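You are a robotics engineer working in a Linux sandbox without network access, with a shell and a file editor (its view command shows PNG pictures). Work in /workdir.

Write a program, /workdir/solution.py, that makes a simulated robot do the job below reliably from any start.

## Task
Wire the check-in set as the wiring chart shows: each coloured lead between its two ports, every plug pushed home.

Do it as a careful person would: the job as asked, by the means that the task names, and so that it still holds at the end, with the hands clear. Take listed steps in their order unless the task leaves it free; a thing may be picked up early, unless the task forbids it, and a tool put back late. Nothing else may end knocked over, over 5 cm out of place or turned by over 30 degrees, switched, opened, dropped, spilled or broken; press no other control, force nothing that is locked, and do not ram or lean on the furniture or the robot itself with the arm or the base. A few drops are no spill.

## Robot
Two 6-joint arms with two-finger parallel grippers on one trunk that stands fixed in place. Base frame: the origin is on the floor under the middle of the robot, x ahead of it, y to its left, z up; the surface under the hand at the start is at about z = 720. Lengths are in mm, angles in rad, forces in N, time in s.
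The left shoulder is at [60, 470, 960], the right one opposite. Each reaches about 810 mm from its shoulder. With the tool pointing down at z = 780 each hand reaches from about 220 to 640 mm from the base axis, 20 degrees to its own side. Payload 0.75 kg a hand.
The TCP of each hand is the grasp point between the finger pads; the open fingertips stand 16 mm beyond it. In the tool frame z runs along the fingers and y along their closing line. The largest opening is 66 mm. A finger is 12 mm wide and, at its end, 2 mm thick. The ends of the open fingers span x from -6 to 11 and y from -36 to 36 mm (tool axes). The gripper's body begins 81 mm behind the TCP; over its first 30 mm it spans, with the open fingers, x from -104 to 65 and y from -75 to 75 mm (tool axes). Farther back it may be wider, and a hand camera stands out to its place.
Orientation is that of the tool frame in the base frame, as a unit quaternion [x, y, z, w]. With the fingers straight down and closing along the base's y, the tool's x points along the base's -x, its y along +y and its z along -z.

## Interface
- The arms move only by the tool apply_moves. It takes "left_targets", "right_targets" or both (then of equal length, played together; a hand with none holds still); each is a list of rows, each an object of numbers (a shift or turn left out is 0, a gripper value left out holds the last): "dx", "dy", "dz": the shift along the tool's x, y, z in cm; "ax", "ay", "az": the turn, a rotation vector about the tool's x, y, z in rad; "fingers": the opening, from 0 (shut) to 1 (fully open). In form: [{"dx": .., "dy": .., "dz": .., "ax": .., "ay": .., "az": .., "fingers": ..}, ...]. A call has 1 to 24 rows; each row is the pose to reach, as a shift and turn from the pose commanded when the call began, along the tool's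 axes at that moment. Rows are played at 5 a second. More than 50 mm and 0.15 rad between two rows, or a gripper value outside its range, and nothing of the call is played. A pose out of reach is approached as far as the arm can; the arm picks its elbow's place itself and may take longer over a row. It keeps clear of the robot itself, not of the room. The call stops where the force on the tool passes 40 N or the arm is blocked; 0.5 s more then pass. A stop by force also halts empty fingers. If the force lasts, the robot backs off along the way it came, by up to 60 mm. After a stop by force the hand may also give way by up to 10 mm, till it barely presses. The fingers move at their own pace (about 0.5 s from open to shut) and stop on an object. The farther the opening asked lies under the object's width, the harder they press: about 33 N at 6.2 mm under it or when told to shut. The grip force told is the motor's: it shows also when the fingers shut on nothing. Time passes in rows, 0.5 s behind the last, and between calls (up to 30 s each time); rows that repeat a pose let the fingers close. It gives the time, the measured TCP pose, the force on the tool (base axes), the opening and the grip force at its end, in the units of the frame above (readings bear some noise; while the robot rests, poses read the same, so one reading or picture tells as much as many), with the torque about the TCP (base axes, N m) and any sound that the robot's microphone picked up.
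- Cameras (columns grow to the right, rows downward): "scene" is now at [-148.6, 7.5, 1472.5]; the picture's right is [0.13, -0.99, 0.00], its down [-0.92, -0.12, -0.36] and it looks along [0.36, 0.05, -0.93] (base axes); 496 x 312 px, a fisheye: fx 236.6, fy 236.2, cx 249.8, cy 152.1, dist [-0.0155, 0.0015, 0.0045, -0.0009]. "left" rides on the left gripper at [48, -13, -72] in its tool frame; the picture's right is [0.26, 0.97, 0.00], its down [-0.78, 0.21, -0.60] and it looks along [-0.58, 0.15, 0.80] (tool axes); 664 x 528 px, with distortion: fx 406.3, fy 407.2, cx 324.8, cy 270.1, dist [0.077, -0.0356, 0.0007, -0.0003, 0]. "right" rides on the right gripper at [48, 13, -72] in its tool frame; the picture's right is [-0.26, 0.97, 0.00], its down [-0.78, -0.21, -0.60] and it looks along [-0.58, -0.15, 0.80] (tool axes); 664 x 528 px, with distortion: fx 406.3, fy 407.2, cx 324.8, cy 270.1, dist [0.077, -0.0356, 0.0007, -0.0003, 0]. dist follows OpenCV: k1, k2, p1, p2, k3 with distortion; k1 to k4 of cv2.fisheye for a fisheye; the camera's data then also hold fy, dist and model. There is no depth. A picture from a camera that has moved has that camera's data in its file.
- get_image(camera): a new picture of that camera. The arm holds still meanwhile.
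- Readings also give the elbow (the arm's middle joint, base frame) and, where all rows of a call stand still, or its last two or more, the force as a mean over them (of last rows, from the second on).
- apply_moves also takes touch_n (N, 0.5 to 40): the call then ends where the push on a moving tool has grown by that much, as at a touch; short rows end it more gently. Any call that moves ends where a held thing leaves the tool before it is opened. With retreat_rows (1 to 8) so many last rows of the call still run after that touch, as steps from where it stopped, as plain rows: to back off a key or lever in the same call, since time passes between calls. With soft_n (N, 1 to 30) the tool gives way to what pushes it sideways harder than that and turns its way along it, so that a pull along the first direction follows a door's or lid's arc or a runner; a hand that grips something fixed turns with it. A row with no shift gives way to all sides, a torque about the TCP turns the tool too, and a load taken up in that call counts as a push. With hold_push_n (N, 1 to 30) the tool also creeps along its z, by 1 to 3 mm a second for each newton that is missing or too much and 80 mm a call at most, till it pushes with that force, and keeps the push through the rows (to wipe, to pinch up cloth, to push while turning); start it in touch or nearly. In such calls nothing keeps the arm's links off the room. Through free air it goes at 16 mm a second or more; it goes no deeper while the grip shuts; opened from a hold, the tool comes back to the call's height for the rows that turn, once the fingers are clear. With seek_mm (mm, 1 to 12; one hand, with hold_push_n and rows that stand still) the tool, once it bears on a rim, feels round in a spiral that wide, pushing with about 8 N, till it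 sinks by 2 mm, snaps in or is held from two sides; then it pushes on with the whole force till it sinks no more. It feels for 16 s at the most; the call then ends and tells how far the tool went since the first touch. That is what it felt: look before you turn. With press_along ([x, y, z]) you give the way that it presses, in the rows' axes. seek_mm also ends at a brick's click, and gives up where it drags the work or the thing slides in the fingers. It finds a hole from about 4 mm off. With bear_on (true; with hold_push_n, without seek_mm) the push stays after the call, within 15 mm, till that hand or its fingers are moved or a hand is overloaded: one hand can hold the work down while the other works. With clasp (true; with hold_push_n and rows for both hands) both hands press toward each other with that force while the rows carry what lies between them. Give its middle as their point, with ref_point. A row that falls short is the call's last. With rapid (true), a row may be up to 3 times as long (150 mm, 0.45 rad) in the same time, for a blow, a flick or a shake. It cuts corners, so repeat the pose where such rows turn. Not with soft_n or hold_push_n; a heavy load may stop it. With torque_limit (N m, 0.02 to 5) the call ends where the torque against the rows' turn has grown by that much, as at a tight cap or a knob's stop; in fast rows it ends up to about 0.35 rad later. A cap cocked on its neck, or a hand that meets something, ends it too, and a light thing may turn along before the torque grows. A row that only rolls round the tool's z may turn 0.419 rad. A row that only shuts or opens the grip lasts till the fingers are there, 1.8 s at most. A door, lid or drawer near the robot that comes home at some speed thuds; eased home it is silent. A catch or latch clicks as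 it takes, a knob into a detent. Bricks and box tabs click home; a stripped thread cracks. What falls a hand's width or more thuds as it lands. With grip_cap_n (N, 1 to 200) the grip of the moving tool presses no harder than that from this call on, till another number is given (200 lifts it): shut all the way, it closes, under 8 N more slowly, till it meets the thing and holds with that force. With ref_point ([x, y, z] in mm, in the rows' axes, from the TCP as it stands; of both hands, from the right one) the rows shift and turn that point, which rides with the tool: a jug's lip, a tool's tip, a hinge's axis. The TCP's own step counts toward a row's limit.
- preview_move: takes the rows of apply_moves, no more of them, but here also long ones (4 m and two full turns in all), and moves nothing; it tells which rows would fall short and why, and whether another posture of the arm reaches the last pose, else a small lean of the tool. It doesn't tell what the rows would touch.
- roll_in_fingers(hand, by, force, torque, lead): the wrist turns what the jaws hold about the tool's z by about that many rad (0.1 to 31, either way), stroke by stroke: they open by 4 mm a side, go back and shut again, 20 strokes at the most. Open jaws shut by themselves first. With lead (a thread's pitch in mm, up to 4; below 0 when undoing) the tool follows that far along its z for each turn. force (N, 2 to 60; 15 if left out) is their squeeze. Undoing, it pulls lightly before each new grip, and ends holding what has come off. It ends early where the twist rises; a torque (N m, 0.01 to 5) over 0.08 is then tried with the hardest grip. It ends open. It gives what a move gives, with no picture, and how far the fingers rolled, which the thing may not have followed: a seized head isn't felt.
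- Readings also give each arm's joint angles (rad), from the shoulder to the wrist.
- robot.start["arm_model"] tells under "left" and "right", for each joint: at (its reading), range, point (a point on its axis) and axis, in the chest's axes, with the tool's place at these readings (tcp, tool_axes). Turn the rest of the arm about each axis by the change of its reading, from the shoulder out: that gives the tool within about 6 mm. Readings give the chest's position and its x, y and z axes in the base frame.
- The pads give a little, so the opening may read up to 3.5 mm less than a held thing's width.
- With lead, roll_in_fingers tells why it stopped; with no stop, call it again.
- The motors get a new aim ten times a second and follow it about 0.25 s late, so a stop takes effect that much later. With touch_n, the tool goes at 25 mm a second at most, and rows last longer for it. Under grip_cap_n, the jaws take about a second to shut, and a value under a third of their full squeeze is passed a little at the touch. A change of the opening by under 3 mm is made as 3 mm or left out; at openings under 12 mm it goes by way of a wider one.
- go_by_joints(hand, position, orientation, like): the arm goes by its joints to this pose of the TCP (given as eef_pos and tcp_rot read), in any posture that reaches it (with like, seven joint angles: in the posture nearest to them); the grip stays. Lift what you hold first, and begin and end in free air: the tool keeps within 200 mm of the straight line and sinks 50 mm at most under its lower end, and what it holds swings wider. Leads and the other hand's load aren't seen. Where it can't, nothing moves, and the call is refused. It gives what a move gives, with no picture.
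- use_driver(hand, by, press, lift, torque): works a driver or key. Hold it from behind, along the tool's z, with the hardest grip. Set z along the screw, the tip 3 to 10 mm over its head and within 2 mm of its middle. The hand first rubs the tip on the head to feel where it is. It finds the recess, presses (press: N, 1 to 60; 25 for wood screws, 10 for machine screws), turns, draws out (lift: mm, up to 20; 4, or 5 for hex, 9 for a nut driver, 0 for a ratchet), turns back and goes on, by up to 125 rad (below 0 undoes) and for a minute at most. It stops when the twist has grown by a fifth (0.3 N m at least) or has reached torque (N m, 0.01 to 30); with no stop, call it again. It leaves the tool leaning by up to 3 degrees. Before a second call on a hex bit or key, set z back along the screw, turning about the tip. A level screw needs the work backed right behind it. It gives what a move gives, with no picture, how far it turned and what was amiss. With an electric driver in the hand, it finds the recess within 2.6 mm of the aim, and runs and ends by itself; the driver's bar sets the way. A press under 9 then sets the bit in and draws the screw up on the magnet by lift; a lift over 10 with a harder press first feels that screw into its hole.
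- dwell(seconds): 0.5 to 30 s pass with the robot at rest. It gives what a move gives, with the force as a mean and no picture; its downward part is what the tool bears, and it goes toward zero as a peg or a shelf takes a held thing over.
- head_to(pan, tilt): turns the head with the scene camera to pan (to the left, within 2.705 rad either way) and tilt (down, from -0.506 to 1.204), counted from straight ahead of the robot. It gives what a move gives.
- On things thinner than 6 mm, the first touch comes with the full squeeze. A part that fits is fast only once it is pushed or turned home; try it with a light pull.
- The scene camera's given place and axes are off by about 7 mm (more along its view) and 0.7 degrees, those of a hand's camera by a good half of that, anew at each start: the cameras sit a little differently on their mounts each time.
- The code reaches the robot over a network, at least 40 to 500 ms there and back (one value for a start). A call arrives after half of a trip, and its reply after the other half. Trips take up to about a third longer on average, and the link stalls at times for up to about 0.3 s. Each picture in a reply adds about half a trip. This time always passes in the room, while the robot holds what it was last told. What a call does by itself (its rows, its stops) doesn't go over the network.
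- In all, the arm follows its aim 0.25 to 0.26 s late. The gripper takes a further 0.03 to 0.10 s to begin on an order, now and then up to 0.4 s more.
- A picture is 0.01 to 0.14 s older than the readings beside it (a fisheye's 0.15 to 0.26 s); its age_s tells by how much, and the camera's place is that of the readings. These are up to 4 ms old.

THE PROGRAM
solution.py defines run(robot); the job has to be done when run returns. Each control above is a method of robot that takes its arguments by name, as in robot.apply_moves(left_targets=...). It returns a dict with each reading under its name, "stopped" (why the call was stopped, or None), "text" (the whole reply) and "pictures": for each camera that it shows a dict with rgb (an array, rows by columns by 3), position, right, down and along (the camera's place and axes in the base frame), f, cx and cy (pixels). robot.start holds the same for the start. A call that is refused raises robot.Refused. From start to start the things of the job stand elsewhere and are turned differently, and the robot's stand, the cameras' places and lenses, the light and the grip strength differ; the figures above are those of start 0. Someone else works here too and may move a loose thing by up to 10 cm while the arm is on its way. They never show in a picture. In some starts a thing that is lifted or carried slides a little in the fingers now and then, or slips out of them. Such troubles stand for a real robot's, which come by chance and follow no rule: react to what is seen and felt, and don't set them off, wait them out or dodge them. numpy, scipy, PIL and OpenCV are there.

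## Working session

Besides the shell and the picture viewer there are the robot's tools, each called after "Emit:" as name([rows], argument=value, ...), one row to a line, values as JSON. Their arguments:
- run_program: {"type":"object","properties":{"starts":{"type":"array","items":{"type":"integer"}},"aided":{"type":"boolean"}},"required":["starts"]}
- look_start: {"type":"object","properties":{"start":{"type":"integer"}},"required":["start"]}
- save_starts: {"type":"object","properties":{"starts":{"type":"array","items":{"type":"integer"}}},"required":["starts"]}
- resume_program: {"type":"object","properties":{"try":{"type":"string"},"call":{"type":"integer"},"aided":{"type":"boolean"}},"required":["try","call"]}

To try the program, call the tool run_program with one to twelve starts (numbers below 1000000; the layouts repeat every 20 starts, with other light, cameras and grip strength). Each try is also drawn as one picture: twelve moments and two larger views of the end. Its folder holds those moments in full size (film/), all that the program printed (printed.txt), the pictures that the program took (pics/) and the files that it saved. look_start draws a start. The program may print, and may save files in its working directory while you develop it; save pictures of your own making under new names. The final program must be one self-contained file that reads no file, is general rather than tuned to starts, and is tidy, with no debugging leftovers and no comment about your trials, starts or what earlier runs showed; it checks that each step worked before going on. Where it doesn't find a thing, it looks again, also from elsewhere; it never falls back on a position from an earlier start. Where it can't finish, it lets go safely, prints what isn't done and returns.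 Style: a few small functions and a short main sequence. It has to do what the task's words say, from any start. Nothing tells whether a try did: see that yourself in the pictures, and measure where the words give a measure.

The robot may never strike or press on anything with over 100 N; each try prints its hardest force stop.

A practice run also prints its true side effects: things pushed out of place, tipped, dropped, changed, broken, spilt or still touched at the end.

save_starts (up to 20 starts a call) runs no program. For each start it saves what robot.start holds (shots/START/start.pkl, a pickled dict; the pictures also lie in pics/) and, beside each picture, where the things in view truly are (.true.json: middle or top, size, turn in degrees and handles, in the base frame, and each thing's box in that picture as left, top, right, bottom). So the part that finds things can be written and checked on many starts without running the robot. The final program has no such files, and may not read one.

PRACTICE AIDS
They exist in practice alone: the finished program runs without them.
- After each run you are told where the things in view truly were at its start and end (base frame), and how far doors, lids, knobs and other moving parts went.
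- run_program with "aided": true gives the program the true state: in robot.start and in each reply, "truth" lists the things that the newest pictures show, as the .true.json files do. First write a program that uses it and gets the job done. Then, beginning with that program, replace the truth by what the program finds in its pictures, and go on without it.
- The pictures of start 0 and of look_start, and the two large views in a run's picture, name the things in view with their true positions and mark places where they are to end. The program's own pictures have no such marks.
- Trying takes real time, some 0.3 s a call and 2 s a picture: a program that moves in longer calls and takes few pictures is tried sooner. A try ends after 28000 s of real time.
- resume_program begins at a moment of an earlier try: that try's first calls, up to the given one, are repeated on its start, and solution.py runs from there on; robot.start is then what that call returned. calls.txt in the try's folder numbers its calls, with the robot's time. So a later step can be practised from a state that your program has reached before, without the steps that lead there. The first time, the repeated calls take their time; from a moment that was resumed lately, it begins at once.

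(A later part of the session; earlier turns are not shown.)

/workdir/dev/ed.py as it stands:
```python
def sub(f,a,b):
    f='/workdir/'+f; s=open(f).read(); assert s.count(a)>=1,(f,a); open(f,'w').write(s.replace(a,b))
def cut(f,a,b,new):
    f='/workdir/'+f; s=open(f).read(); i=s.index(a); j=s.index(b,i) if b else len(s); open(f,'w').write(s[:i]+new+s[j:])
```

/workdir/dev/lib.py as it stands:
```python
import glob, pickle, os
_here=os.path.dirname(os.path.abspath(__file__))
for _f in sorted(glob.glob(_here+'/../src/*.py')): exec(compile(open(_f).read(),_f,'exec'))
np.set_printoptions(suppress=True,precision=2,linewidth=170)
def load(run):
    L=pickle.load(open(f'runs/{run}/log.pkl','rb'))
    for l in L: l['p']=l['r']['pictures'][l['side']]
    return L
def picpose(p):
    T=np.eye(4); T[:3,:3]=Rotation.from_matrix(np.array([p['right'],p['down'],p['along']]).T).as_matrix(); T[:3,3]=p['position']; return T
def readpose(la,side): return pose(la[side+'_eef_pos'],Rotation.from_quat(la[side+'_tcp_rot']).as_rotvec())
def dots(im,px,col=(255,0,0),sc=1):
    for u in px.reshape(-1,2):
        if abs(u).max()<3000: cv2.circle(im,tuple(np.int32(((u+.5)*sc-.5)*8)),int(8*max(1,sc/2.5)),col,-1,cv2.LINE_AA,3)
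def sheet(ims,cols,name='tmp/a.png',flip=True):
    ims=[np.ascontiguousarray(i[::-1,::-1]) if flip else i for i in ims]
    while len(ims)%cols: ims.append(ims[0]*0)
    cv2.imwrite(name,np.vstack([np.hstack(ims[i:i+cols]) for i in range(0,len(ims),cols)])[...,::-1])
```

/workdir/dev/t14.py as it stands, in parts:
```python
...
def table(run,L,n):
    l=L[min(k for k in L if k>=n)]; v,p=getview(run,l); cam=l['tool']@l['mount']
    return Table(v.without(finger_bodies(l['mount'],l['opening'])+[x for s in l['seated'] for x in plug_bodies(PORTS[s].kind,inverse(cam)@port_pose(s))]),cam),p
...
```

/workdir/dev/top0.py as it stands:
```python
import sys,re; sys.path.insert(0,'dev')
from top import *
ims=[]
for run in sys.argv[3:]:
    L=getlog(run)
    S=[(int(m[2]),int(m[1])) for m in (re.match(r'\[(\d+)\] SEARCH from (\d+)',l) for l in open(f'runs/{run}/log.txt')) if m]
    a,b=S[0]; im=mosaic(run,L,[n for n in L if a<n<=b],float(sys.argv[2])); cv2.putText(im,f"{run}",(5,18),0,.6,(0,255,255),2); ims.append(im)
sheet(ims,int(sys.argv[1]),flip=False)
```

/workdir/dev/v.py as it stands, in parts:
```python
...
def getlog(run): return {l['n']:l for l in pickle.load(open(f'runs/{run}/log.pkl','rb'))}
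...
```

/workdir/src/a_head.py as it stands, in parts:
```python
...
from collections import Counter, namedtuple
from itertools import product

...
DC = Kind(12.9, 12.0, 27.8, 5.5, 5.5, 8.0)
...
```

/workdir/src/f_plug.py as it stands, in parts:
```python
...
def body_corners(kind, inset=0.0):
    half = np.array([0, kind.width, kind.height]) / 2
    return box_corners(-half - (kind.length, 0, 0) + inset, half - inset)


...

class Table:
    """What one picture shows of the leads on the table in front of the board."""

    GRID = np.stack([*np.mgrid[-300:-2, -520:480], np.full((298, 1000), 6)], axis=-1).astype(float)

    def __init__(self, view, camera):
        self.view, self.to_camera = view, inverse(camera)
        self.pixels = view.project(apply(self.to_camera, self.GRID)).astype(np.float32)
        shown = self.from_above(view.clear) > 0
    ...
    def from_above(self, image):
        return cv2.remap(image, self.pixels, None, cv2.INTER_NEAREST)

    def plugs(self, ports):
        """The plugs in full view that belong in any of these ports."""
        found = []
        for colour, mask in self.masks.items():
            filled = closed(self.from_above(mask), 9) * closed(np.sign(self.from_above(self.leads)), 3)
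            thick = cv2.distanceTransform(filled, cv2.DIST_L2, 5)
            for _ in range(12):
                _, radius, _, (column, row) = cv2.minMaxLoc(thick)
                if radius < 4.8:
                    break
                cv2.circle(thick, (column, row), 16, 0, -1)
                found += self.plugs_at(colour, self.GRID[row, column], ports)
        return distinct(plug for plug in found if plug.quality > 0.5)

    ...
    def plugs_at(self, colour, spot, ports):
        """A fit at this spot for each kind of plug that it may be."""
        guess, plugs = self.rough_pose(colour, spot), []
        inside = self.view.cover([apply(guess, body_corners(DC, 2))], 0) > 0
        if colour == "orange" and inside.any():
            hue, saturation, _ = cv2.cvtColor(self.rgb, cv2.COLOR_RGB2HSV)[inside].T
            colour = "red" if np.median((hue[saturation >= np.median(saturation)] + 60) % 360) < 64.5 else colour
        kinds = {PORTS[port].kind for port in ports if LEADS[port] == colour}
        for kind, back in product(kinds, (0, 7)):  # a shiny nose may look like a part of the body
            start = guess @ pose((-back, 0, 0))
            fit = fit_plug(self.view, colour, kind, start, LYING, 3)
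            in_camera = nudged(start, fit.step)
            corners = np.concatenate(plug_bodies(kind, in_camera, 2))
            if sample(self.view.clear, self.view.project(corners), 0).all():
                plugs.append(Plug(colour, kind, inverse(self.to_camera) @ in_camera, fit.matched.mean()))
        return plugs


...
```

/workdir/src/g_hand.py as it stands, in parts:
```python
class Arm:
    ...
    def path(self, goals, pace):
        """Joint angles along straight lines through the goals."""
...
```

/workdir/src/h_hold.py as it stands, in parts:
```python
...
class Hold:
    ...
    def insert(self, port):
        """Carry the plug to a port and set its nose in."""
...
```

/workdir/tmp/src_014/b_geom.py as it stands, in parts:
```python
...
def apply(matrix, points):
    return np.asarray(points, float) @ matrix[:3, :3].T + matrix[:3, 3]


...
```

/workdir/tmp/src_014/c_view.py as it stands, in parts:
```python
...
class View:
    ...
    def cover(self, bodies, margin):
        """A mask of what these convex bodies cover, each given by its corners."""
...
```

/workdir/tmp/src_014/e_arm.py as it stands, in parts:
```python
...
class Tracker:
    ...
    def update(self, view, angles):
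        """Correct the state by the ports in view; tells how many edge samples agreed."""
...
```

```bash
cd /workdir && RAW=1 python3 dev/v.py 016_start6 4 0.6 0 153 155 160 164 && cp tmp/a.png tmp/b1.png && RAW=1 python3 dev/v.py 016_start15 4 0.6 0 314 316 323 328 && python3 -c "
import cv2,numpy as np
cv2.imwrite('tmp/a.png',np.vstack([cv2.imread('tmp/b1.png'),cv2.imread('tmp/a.png')]))"; python3 - <<'EOF'
import pickle,numpy as np
np.set_printoptions(suppress=True,precision=2,linewidth=170)
for run,a,b in (('016_start15',323,328),('016_start11',503,509),('016_start13',548,553)):
    for c in pickle.load(open(f'runs/{run}/calls.pkl','rb')):
        if a<=c['n']<=b: print(run,c['n'],len(c['aims']),'first',c['aims'][0],'last',c['aims'][-1],'q',c['q'],c['tool'][:3,3],c['force'],bool(c['stopped']))
EOF
```

```text
016_start15 324 8 first [ 0.51  0.54  2.1  -1.29  0.4   1.98] last [ 0.54  0.6   2.05 -1.32  0.4   2.03] q [ 0.53  0.59  2.07 -1.3   0.41  2.01] [ -15.21 -239.51   18.38] [-17.   -9.1  15.2] False
016_start15 325 4 first [ 0.54  0.6   2.05 -1.32  0.4   2.03] last [ 0.54  0.6   2.05 -1.32  0.4   2.03] q [ 0.53  0.58  2.07 -1.29  0.42  2.01] [ -16.37 -243.02   18.85] [-1.3 -0.9 -0.6] True
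016_start15 326 4 first [ 0.53  0.58  2.07 -1.29  0.42  2.01] last [ 0.53  0.58  2.07 -1.29  0.42  2.01] q [ 0.53  0.58  2.07 -1.29  0.42  2.01] [ -16.23 -242.62   18.76] [-2.2 -1.7  0.4] False
016_start15 327 9 first [ 0.54  0.56  2.09 -1.31  0.42  2.04] last [ 0.63  0.55  2.16 -1.39  0.42  2.19] q [ 0.62  0.56  2.14 -1.41  0.43  2.2 ] [ -42.55 -218.17   19.2 ] [ 7.   1.  -3.1] False
016_start11 503 5 first [ 1.09  0.51  1.75 -0.46  0.74  1.35] last [ 1.12  0.55  1.54 -0.16  0.97  1.16] q [ 1.18  0.78  1.28 -0.5   0.94  1.4 ] [-133.53  108.49   89.14] [ -4.1 -10.7   1.8] False
016_start11 505 15 first [ 1.15  0.7   1.41 -0.47  0.89  1.38] last [ 0.62  0.36  2.16 -0.55  0.41  1.19] q [ 0.74  0.5   2.01 -1.23  0.43  1.93] [ -24.6  -124.41   70.21] [-5.2 -3.1  4.2] False
016_start11 507 8 first [ 0.72  0.47  1.99 -0.97  0.42  1.66] last [ 0.58  0.49  1.85 -0.07  0.71  0.71] q [ 0.78  0.54  1.96 -1.29  0.5   2.  ] [ -14.76 -113.84   70.9 ] [ 1.4  3.2 -2.5] True
016_start11 508 9 first [ 0.73  0.49  1.99 -1.1   0.46  1.8 ] last [ 0.43  0.39  2.02 -0.06  0.62  0.56] q [ 0.43  0.4   2.02 -0.04  0.63  0.54] [ -63.47 -216.69   68.6 ] [ 0.3  0.1 -5.1] False
016_start13 548 5 first [ 1.    0.3   1.98 -0.25  0.74  1.05] last [ 1.1   0.48  1.67 -0.23  0.87  1.13] q [ 1.11  0.47  1.69 -0.25  0.87  1.14] [-171.51  -36.97  118.13] [-4.3 -7.4  1.7] False
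016_start13 550 18 first [ 1.06  0.4   1.79 -0.27  0.79  1.09] last [ 0.01  0.27  2.53  2.08  0.31 -2.67] q [ 0.01  0.25  2.52  2.07  0.31 -2.66] [ -68.65 -367.97   74.37] [0.3 1.6 1.9] False
016_start13 552 8 first [ 0.07  0.24  2.48  1.85  0.21 -2.39] last [ 0.31  0.34  2.16  0.    0.51 -0.37] q [ 0.12  0.24  2.43  1.23  0.15 -1.72] [ -71.41 -350.2    72.02] [-1.8 -1.2 -2.1] False
```

View /workdir/tmp/a.png

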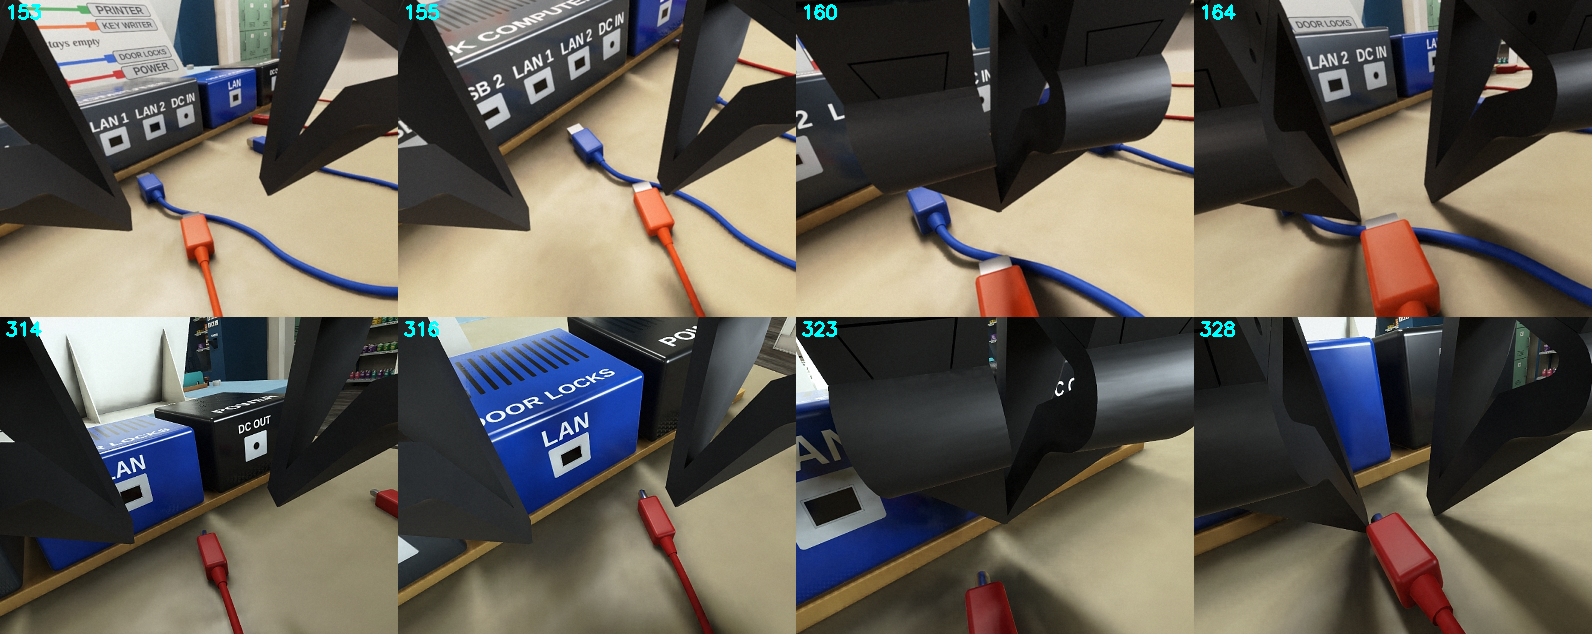

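```bash
cd /workdir && grep -n "REPLY" runs/016_start13/log.txt | tail -4 | cut -c1-300; grep -h "out of reach" runs/016_*/log.txt | cut -c1-220; python3 - <<'EOF'
import pickle,numpy as np
np.set_printoptions(suppress=True,precision=2,linewidth=170)
for run,a,b in (('016_start11',492,506),('016_start13',550,553)):
    for c in pickle.load(open(f'runs/{run}/calls.pkl','rb')):
        if a<=c['n']<=b: print(run,c['n'],c['side'][0],len(c['aims']),'last',c['aims'][-1],'q',c['q'],c['tool'][:3,3],c['force'],bool(c['stopped']))
c=[c for c in pickle.load(open(f'runs/016_start13/calls.pkl','rb')) if c['n'] in (550,552)]
print(c[0]['aims'][-9:]); print(c[1]['aims'])
c=[c for c in pickle.load(open(f'runs/016_start11/calls.pkl','rb')) if c['n'] in (494,495,496)]
for k in c: print(k['aims'])
EOF
python3 - <<'EOF'
import pickle
s=pickle.load(open('/workdir/shots/0/start.pkl','rb')); print(s['arm_model']['right']['range'])
EOF
sed -n '494,497p;505,506p' runs/016_start11/calls.txt | cut -c1-200
```

```text
226:[464]    REPLY stopped in row 4 (right hand): the force on the tool passed its limit at 40 N (the readings are from after the stop); the commanded pose is now the measured one
261:[535]    REPLY heard: snap
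263:[536]    REPLY stopped in row 4 (right hand): the force on the tool passed its limit at 40 N (the readings are from after the stop); the commanded pose is now the measured one
270:[552]    REPLY right hand out of reach, approached as far as the arm can: row 3 (row 3: the arm can't take that pose from this posture; short by 7.0 mm and 0.035 rad)
[495]    REPLY right hand out of reach, approached as far as the arm can: row 2 (row 2: the arm can't take that pose from this posture; short by 4.0 mm and 0.017 rad)
[529]    REPLY right hand out of reach, approached as far as the arm can: row 7 (row 7: the arm can't take that pose from this posture; short by 6.0 mm and 0.035 rad)
[552]    REPLY right hand out of reach, approached as far as the arm can: row 3 (row 3: the arm can't take that pose from this posture; short by 7.0 mm and 0.035 rad)
016_start11 492 r 5 last [ 0.3   0.48  2.5  -2.74  0.45  3.  ] q [ 0.3   0.48  2.49 -2.77  0.44  3.02] [ -70.5  -302.31   19.38] [-2.3 -0.5  4.2] False
016_start11 493 r 4 last [ 0.3   0.48  2.5  -2.74  0.45  3.  ] q [ 0.3   0.48  2.49 -2.76  0.44  3.02] [ -70.61 -302.72   19.38] [ 1.1 -0.4 -0.4] False
016_start11 494 r 8 last [ 0.34  0.15  2.61 -2.38  0.26  2.65] q [ 0.33  0.17  2.61 -2.45  0.26  2.72] [ -98.03 -301.67   82.51] [ 5.1  1.1 -6.5] False
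016_start11 495 r 7 last [-0.09 -0.14  2.57  0.06  0.51 -0.17] q [ 0.22  0.05  2.63 -1.92  0.07  2.07] [-119.42 -325.99   93.37] [ 5.3  3.5 -3.6] False
016_start11 497 r 6 last [ 0.41 -0.09  2.52 -0.1   0.54  0.46] q [ 0.64  0.14  2.47 -1.11  0.27  1.65] [-124.9  -218.92   89.89] [ 1.2 -1.1 -5.3] False
016_start11 499 r 5 last [ 0.77  0.07  2.3  -0.17  0.62  0.86] q [ 0.92  0.31  2.19 -0.83  0.47  1.59] [-127.76 -110.19   89.22] [ 0.2 -0.7 -7. ] False
016_start11 501 r 5 last [ 0.98  0.3   1.98 -0.18  0.77  1.06] q [ 1.08  0.5   1.81 -0.63  0.67  1.5 ] [-130.16   -2.56   90.01] [-3.7 -8.3  1.7] False
016_start11 503 r 5 last [ 1.12  0.55  1.54 -0.16  0.97  1.16] q [ 1.18  0.78  1.28 -0.5   0.94  1.4 ] [-133.53  108.49   89.14] [ -4.1 -10.7   1.8] False
016_start11 505 r 15 last [ 0.62  0.36  2.16 -0.55  0.41  1.19] q [ 0.74  0.5   2.01 -1.23  0.43  1.93] [ -24.6  -124.41   70.21] [-5.2 -3.1  4.2] False
016_start13 550 r 18 last [ 0.01  0.27  2.53  2.08  0.31 -2.67] q [ 0.01  0.25  2.52  2.07  0.31 -2.66] [ -68.65 -367.97   74.37] [0.3 1.6 1.9] False
016_start13 552 r 8 last [ 0.31  0.34  2.16  0.    0.51 -0.37] q [ 0.12  0.24  2.43  1.23  0.15 -1.72] [ -71.41 -350.2    72.02] [-1.8 -1.2 -2.1] False
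[[ 0.48  0.03  2.46 -0.17  0.1   0.14]
 [ 0.37  0.02  2.49  0.41  0.06 -0.56]
 [ 0.25  0.02  2.51  1.08  0.1  -1.36]
 [ 0.13  0.05  2.52  1.36  0.17 -1.78]
 [ 0.01  0.06  2.5   1.44  0.26 -2.  ]
 [ 0.01  0.13  2.52  1.68  0.26 -2.25]
 [ 0.01  0.2   2.53  1.9   0.28 -2.48]
 [ 0.01  0.27  2.53  2.08  0.31 -2.67]
 [ 0.01  0.27  2.53  2.08  0.31 -2.67]]
[[ 0.07  0.24  2.48  1.85  0.21 -2.39]
 [ 0.12  0.23  2.43  1.4   0.14 -1.9 ]
 [ 0.16  0.25  2.39  0.8   0.15 -1.27]
 [ 0.2   0.27  2.33  0.39  0.22 -0.83]
 [ 0.24  0.29  2.28  0.18  0.31 -0.59]
 [ 0.27  0.31  2.22  0.07  0.4  -0.45]
 [ 0.31  0.34  2.16  0.    0.51 -0.37]
 [ 0.31  0.34  2.16  0.    0.51 -0.37]]
[[ 0.31  0.43  2.52 -2.7   0.42  2.95]
 [ 0.31  0.39  2.53 -2.67  0.4   2.93]
 [ 0.32  0.35  2.55 -2.64  0.37  2.9 ]
 [ 0.32  0.3   2.57 -2.6   0.35  2.86]
 [ 0.33  0.25  2.58 -2.54  0.32  2.8 ]
 [ 0.33  0.2   2.6  -2.47  0.29  2.74]
 [ 0.34  0.15  2.61 -2.38  0.26  2.65]
 [ 0.34  0.15  2.61 -2.38  0.26  2.65]]
[[ 0.26  0.08  2.63 -2.18  0.14  2.39]
 [ 0.19  0.02  2.63 -1.21  0.07  1.36]
 [ 0.12 -0.04  2.62 -0.25  0.15  0.34]
 [ 0.05 -0.08  2.61 -0.02  0.27  0.05]
 [-0.02 -0.12  2.59  0.04  0.39 -0.08]
 [-0.09 -0.14  2.57  0.06  0.51 -0.17]
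 [-0.09 -0.14  2.57  0.06  0.51 -0.17]]
[[-3.05433, 3.05433], [-1.81514, 1.22173], [0.0, 0.0], [0.03491, 3.10669], [-3.05433, 3.05433], [-1.8326, 2.19911], [-3.05433, 3.05433]]
494 581.0 s apply_moves
495 582.2 s apply_moves
496 582.3 s get_image
497 584.8 s apply_moves
505 596.5 s apply_moves
506 596.6 s get_image
```

```bash
cd /workdir && grep -n "MEASURE DOOR" runs/016_start15/log.txt runs/016_start8/log.txt; grep -h "MEASURE" runs/016_*/log.txt | awk '{p=$3; if(p=="USB"||p=="LAN"||p=="KEY"||p=="DOOR"||p=="DC") p=$3 $4; s=$0; sub(/.*\[ */,"",s); split(s,a," "); v[p]=v[p] " " a[1]} END{for(k in v) print k, v[k]}'; python3 - <<'EOF'
import pickle,numpy as np,glob
np.set_printoptions(suppress=True,precision=2,linewidth=170)
from collections import defaultdict
D=defaultdict(list)
for f in glob.glob('runs/016_*/calls.pkl'):
    for c in pickle.load(open(f,'rb')):
        if c.get('F')==12 and 'mouth' in c: D[(int(c['mouth'][1]),c['side'])].append(c['q'][[3,4]])
for k in sorted(D): print(k,np.array(D[k]).min(0),np.array(D[k]).max(0),len(D[k]))
EOF
n=$(grep "MEASURE DOOR" runs/016_start15/log.txt | sed 's/\[\([0-9]*\)\].*/\1/' | tr '\n' ' '); python3 dev/v.py 016_start15 3 1.6 330 $n
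```

```text
runs/016_start15/log.txt:355:[780] MEASURE DOOR LOCKS [-2.6  0.3 -0.   0.   1.3 -0.4] 0.71
runs/016_start15/log.txt:374:[799] MEASURE DOOR LOCKS [-2.4  0.3 -0.1 -0.4  0.4 -0.4] 0.68
runs/016_start15/log.txt:438:[913] MEASURE DOOR LOCKS [ 0.4  0.3  0.7  0.  -8.4  2.2] 0.77
runs/016_start8/log.txt:202:[437] MEASURE DOOR LOCKS [-1.1  0.4 -0.1 -0.1  1.6 -3.1] 0.87
runs/016_start8/log.txt:320:[678] MEASURE DOOR LOCKS [-1.   0.4 -0.1  0.3  0.7 -3.2] 0.82
KEYWRITER  -0.6 -0.5 -0.6 -0.4 0.5 0.8 0.7 -0.1 -0. 0.2 0.1 -0.8 -1.6 -0.2 -0.4 0.9 -0.3 -0.1 0. -0.1 0.2 -2.3 -0.6 -0.3
USB1  -0.3 -0.2 -0.1 0.2 0.1 -0.1 -0.2 -0.5 -0.7 -0.3 0. -1.4 -0.3 -0.4 -0.1 -0.9 -0.9 -0.1 1007] -0.2 -0.1 -0.6 -0.5 -0.4 -0.3
LAN2  0.2 0.1 0.4 -0. 0. -0.4 -0.5 -0.5 -0.3 0.6 0.2 -0.1 0.1 0.3 -0.2 -0.2 0.1 770] 804] 838] 0.3 0.5 0.6 0.2 -0.4 -0.2 -0.5
DCIN  -0.2 -0.1 0.1 -0.6 -0.3 -0.6 -0.2 -0.4 0.1 -0.5 -0.4 -0.3 0.1 0.1 -0.4 -0.7 0.3 -0.1 -0.3 -0.5 -1.1 -0.1 -0.5
USB2  0.1 0.2 0.3 0.2 0.1 -0.1 -0.9 -0.4 -0.4 0.3 0.1 -0. 0. -3.1 -1.1 -1.2 -0.2 -0. -0.2 -4.2 0.3 -0.2 0.1 -1.2 -0.8 -0.3
PRINTER  -0. -0.3 -0.1 -0.2 0.1 -0.2 -0. -0.2 -0.7 -0.1 -0.7 -0.7 -0.6 -0.6 -0.6 -0.9 -0.9 -0.3 0. 0. -0.4 -0.8 -0.3 -0.2
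DOORLOCKS  0.2 0. -0.1 0.1 -0.4 -0.3 0.1 0.1 -0.1 -2.6 -2.4 0.4 -0.1 -0.1 -0.1 -0.4 -0.2 -0.4 0.1 0.1 -0.7 -1.1 -1. -0.2 -0.1
POWER  -0. -0. -0.4 0.1 -0.2 -0.3 -0.3 -0.3 0.4 0.5 -0.3 -0.4 -0.4 -0.3 -0.2 -0.3 0.3 0.1 0.1 -0.4 0.1 -0.4 -0.4
(-304, 'right') [-0.75  0.17] [-0.15  0.39] 11
(-190, 'right') [-1.71  0.27] [-0.38  0.44] 13
(-92, 'right') [-1.25  0.45] [-0.38  0.67] 11
(-46, 'right') [-0.82  0.51] [-0.55  0.7 ] 12
(46, 'left') [-0.6  0.9] [-0.6  0.9] 1
(46, 'right') [-0.68  0.73] [-0.48  1.01] 13
(92, 'left') [-0.85  0.73] [-0.41  1.02] 15
(178, 'left') [-0.85  0.53] [-0.56  0.67] 21
(288, 'left') [-1.07  0.35] [-0.74  0.46] 12
```

View /workdir/tmp/a.png

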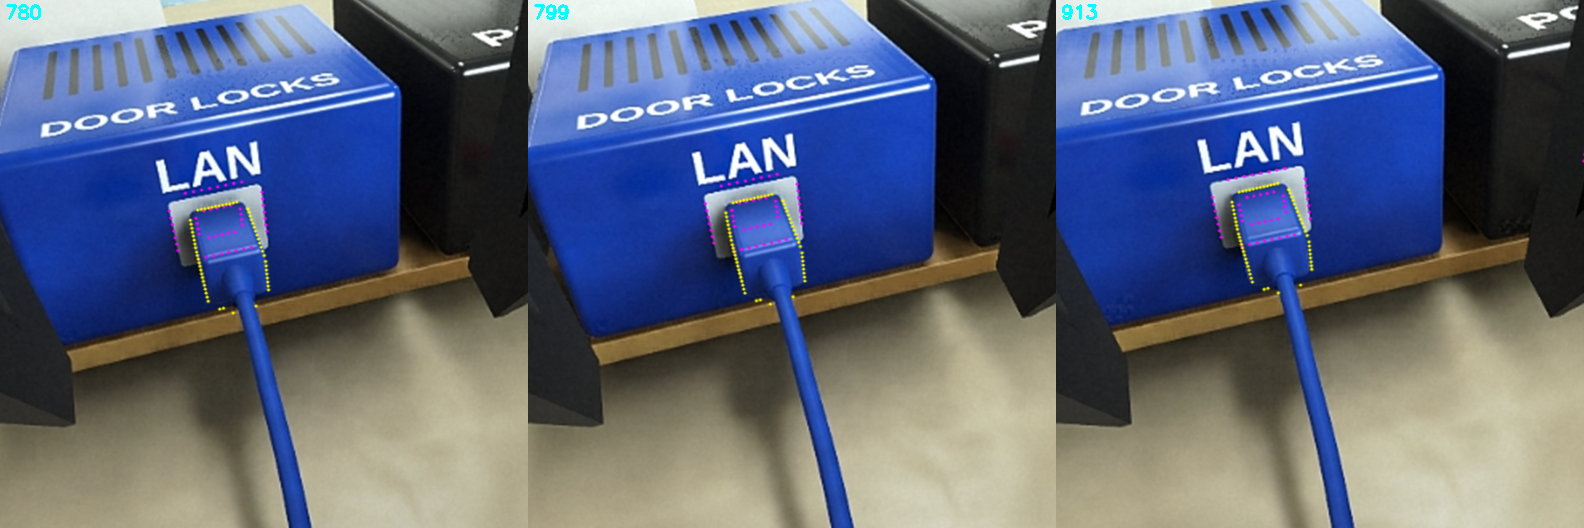

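```bash
cd /workdir && cat > dev/t17.py <<'EOF'
import sys,re; sys.path.insert(0,'dev')
from v import *
from collections import defaultdict
D=defaultdict(list)
for f in sorted(glob.glob('runs/016_*/log.txt')):
    run=f.split('/')[1]; L=getlog(run)
    for line in open(f):
        m=re.match(r'\[(\d+)\] MEASURE ([A-Z 12]+?) (\[ *(-?[\d.]+)|None)',line)
        if m: D[m[2]].append(f"{L[int(m[1])]['m']}")
for k in D: print(k,*D[k])
L=getlog('016_start15')
for n in L:
    if 735<n<800: print(n,L[n]['m'],L[n]['tool'][:3,3],L[n]['state'][9:12])
EOF
python3 dev/t17.py
```

```text
USB 1 58 44 36 44 57 38 38 35 35 58 41 33 44 35 37 38 39 36 44 35 35 35 36 35 44
PRINTER 39 40 41 41 38 42 38 38 39 37 38 38 38 40 40 38 23 33 43 28 39 42 39 38
KEY WRITER 0 0 0 0 0 0 0 0 0 0 0 0 0 0 0 0 0 0 10 0 0 0 0 0
USB 2 90 80 108 84 83 86 110 117 77 83 83 111 86 101 104 83 104 81 113 87 86 84 106 78 106 85
DC IN 63 31 62 30 31 31 61 34 31 31 31 31 62 31 31 33 70 31 34 31 30 65 31
POWER 39 43 43 41 43 38 39 39 40 40 42 40 40 38 38 38 43 44 43 44 44 41 38
LAN 2 72 72 71 72 94 70 91 72 68 91 71 95 72 73 70 94 71 80 74 81 80 81 78 95 74 76 78
DOOR LOCKS 14 15 12 14 14 14 12 14 13 12 13 14 13 14 12 13 15 15 14 15 14 13 14 14 13
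737 41 [ -47.78 -189.03   58.29] [ 1.18  0.84 -1.37]
747 25 [ -29.26 -188.22   56.14] [ 1.54  0.45 -1.74]
751 33 [ -60.09 -191.14   52.62] [ 1.97 -0.2  -1.48]
753 45 [ -48.44 -188.83   53.06] [ 1.51  0.29 -1.37]
759 45 [ -42.06 -190.06   54.46] [ 1.3   0.27 -1.33]
766 46 [ -34.25 -189.46   53.36] [ 1.15  0.27 -1.29]
780 12 [ -83.85 -191.     85.71] [ 0.31  0.09 -0.15]
782 52 [ -26.32 -188.83   76.07] [ 0.22  0.95 -1.21]
785 13 [ -17.07 -190.35   48.72] [ 0.16  0.31 -0.99]
799 13 [ -84.55 -188.53   85.34] [ 0.27  0.17 -0.22]
```

```bash
cd /workdir && cat runs/01[1-6]_*/log.txt | grep REPLY | sed 's/.*REPLY //; s/[0-9.]\+/N/g' | cut -c1-140 | sort | uniq -c | sort -rn | head -20; cat dev/ed.py; ls runs/016_start12
```

```text
    155 heard: snap
     88 stopped in row N (right hand): the force on the tool passed its limit at N N (the readings are from after the stop); the commanded pose is n
     31 stopped in row N (left hand): the force on the tool passed its limit at N N (the readings are from after the stop); the commanded pose is no
      8 heard: snap | stopped in row N (right hand): the force on the tool passed its limit at N N (the readings are from after the stop); the comma
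      6 stopped in row N (right hand): the arm was blocked; the commanded pose is now the measured one
      5 heard: snap | stopped in row N (left hand): the force on the tool passed its limit at N N (the readings are from after the stop); the comman
      3 right hand out of reach, approached as far as the arm can: row N (row N: the arm can't take that pose from this posture; short by N mm and N
      2 left hand out of reach, approached as far as the arm can: row N (row N: the arm would meet the robot's body; short by N mm and N rad)
      2 left hand out of reach, approached as far as the arm can: row N (row N: joint N at its end (N is at the shoulder); short by N mm and N rad)
      2 heard: pop
      1 stopped in row N (left hand): the arm was blocked; the commanded pose is now the measured one
      1 heard: snap | stopped in row N (right hand): the arm was blocked; the commanded pose is now the measured one
      1 heard: pop, pop
def sub(f,a,b):
    f='/workdir/'+f; s=open(f).read(); assert s.count(a)>=1,(f,a); open(f,'w').write(s.replace(a,b))
def cut(f,a,b,new):
    f='/workdir/'+f; s=open(f).read(); i=s.index(a); j=s.index(b,i) if b else len(s); open(f,'w').write(s[:i]+new+s[j:])
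calls.pkl
calls.txt
film
film.png
log.pkl
log.txt
pics
printed.txt
solution.py
```

```bash
cd /workdir && cp -r src tmp/src_016 && python3 - <<'EOF'
import sys; sys.path.insert(0,'dev')
from ed import *
sub('src/a_head.py','from itertools import product','from itertools import combinations, product')
sub('src/f_plug.py','''class Table:''','''def grown(mask, size):
    return cv2.dilate(mask, np.ones((size, size)))


def pieces(mask, least):
    """The connected parts of a mask that have at least so many pixels."""
    _, labels, stats, _ = cv2.connectedComponentsWithStats(mask)
    return [labels == label for label in np.flatnonzero(stats[:, cv2.CC_STAT_AREA] >= least) if label]


class Table:''')
sub('src/f_plug.py','''    def plugs(self, ports):''','''    def shade(self, colour, pixels):
        """The true colour of some pixels of a mask; only their hue tells red from orange."""
        if colour != "orange" or not len(pixels):
            return colour
        hue, saturation, _ = cv2.cvtColor(pixels[None], cv2.COLOR_RGB2HSV)[0].T
        return "red" if np.median((hue[saturation >= np.median(saturation)] + 60) % 360) < 64.5 else colour

    def crossings(self):
        """The colours of the upper and the lower cord wherever two cross: the lower one shows in two pieces."""
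        masks = {colour: self.from_above(mask) for colour, mask in self.masks.items()}
        rgb, shown = self.from_above(self.rgb), self.from_above(self.view.clear)
        for pair in combinations(masks, 2):
            for zone in pieces(grown(grown(masks[pair[0]], 4) * grown(masks[pair[1]], 4), 13), 1):
                parts = {self.shade(colour, rgb[zone & (masks[colour] > 0)]): len(pieces(masks[colour] * zone, 8))
                         for colour in pair}
                if shown[zone].all() and sorted(parts.values()) == [1, 2]:
                    yield tuple(sorted(parts, key=parts.get))

    def plugs(self, ports):''')
cut('src/f_plug.py','''        inside = self.view.cover([apply(guess, body_corners(DC, 2))], 0) > 0''','''        kinds = {''','''        colour = self.shade(colour, self.rgb[self.view.cover([apply(guess, body_corners(DC, 2))], 0) > 0])
''')
EOF
cat > dev/t18.py <<'EOF'
import sys,re,time; sys.path.insert(0,'dev')
from v import *
from t14 import table
for run in sys.argv[1:]:
    L=getlog(run)
    S=[(int(m[2]),int(m[1])) for m in (re.match(r'\[(\d+)\] SEARCH from (\d+)',l) for l in open(f'runs/{run}/log.txt')) if m]
    a,b=S[0]; C=[Counter(),Counter()]; t0=time.time(); ns=[n for n in L if a<n<=b]
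    for n in ns: C[int(L[n]['tool'][2,3]>150)].update('>'.join(c[0] for c in p) for p in table(run,L,n)[0].crossings())
    print(run,len(ns),dict(C[0]),dict(C[1]),round(time.time()-t0,1))
EOF
python3 dev/t18.py 014_start{0,1,2,3} 016_start{4,5,6,7,8,9,10,11,12,13,14,15}; python3 dev/top0.py 2 0.9 014_start{0,1,2,3} 016_start{12,13,14,15}
```

```text
014_start0 14 {} {'o>g': 2, 'r>b': 1} 0.7
014_start1 14 {} {'g>o': 1, 'b>o': 2} 0.7
014_start2 7 {} {} 0.3
014_start3 14 {} {'b>o': 1} 0.7
016_start4 14 {} {'o>b': 2} 0.7
016_start5 14 {} {'g>o': 1, 'o>g': 1, 'o>b': 1} 0.7
016_start6 14 {} {} 0.7
016_start7 14 {'b>r': 1} {'b>o': 3, 'b>r': 1} 0.7
016_start8 14 {} {'b>o': 3} 0.7
016_start9 14 {} {'g>o': 3, 'b>r': 2} 0.8
016_start10 20 {} {'b>o': 2} 1.1
016_start11 7 {'r>b': 1} {} 0.4
016_start12 14 {} {'o>b': 3} 0.8
016_start13 7 {'o>b': 1} {} 0.4
016_start14 7 {} {} 0.3
016_start15 7 {} {} 0.4
```

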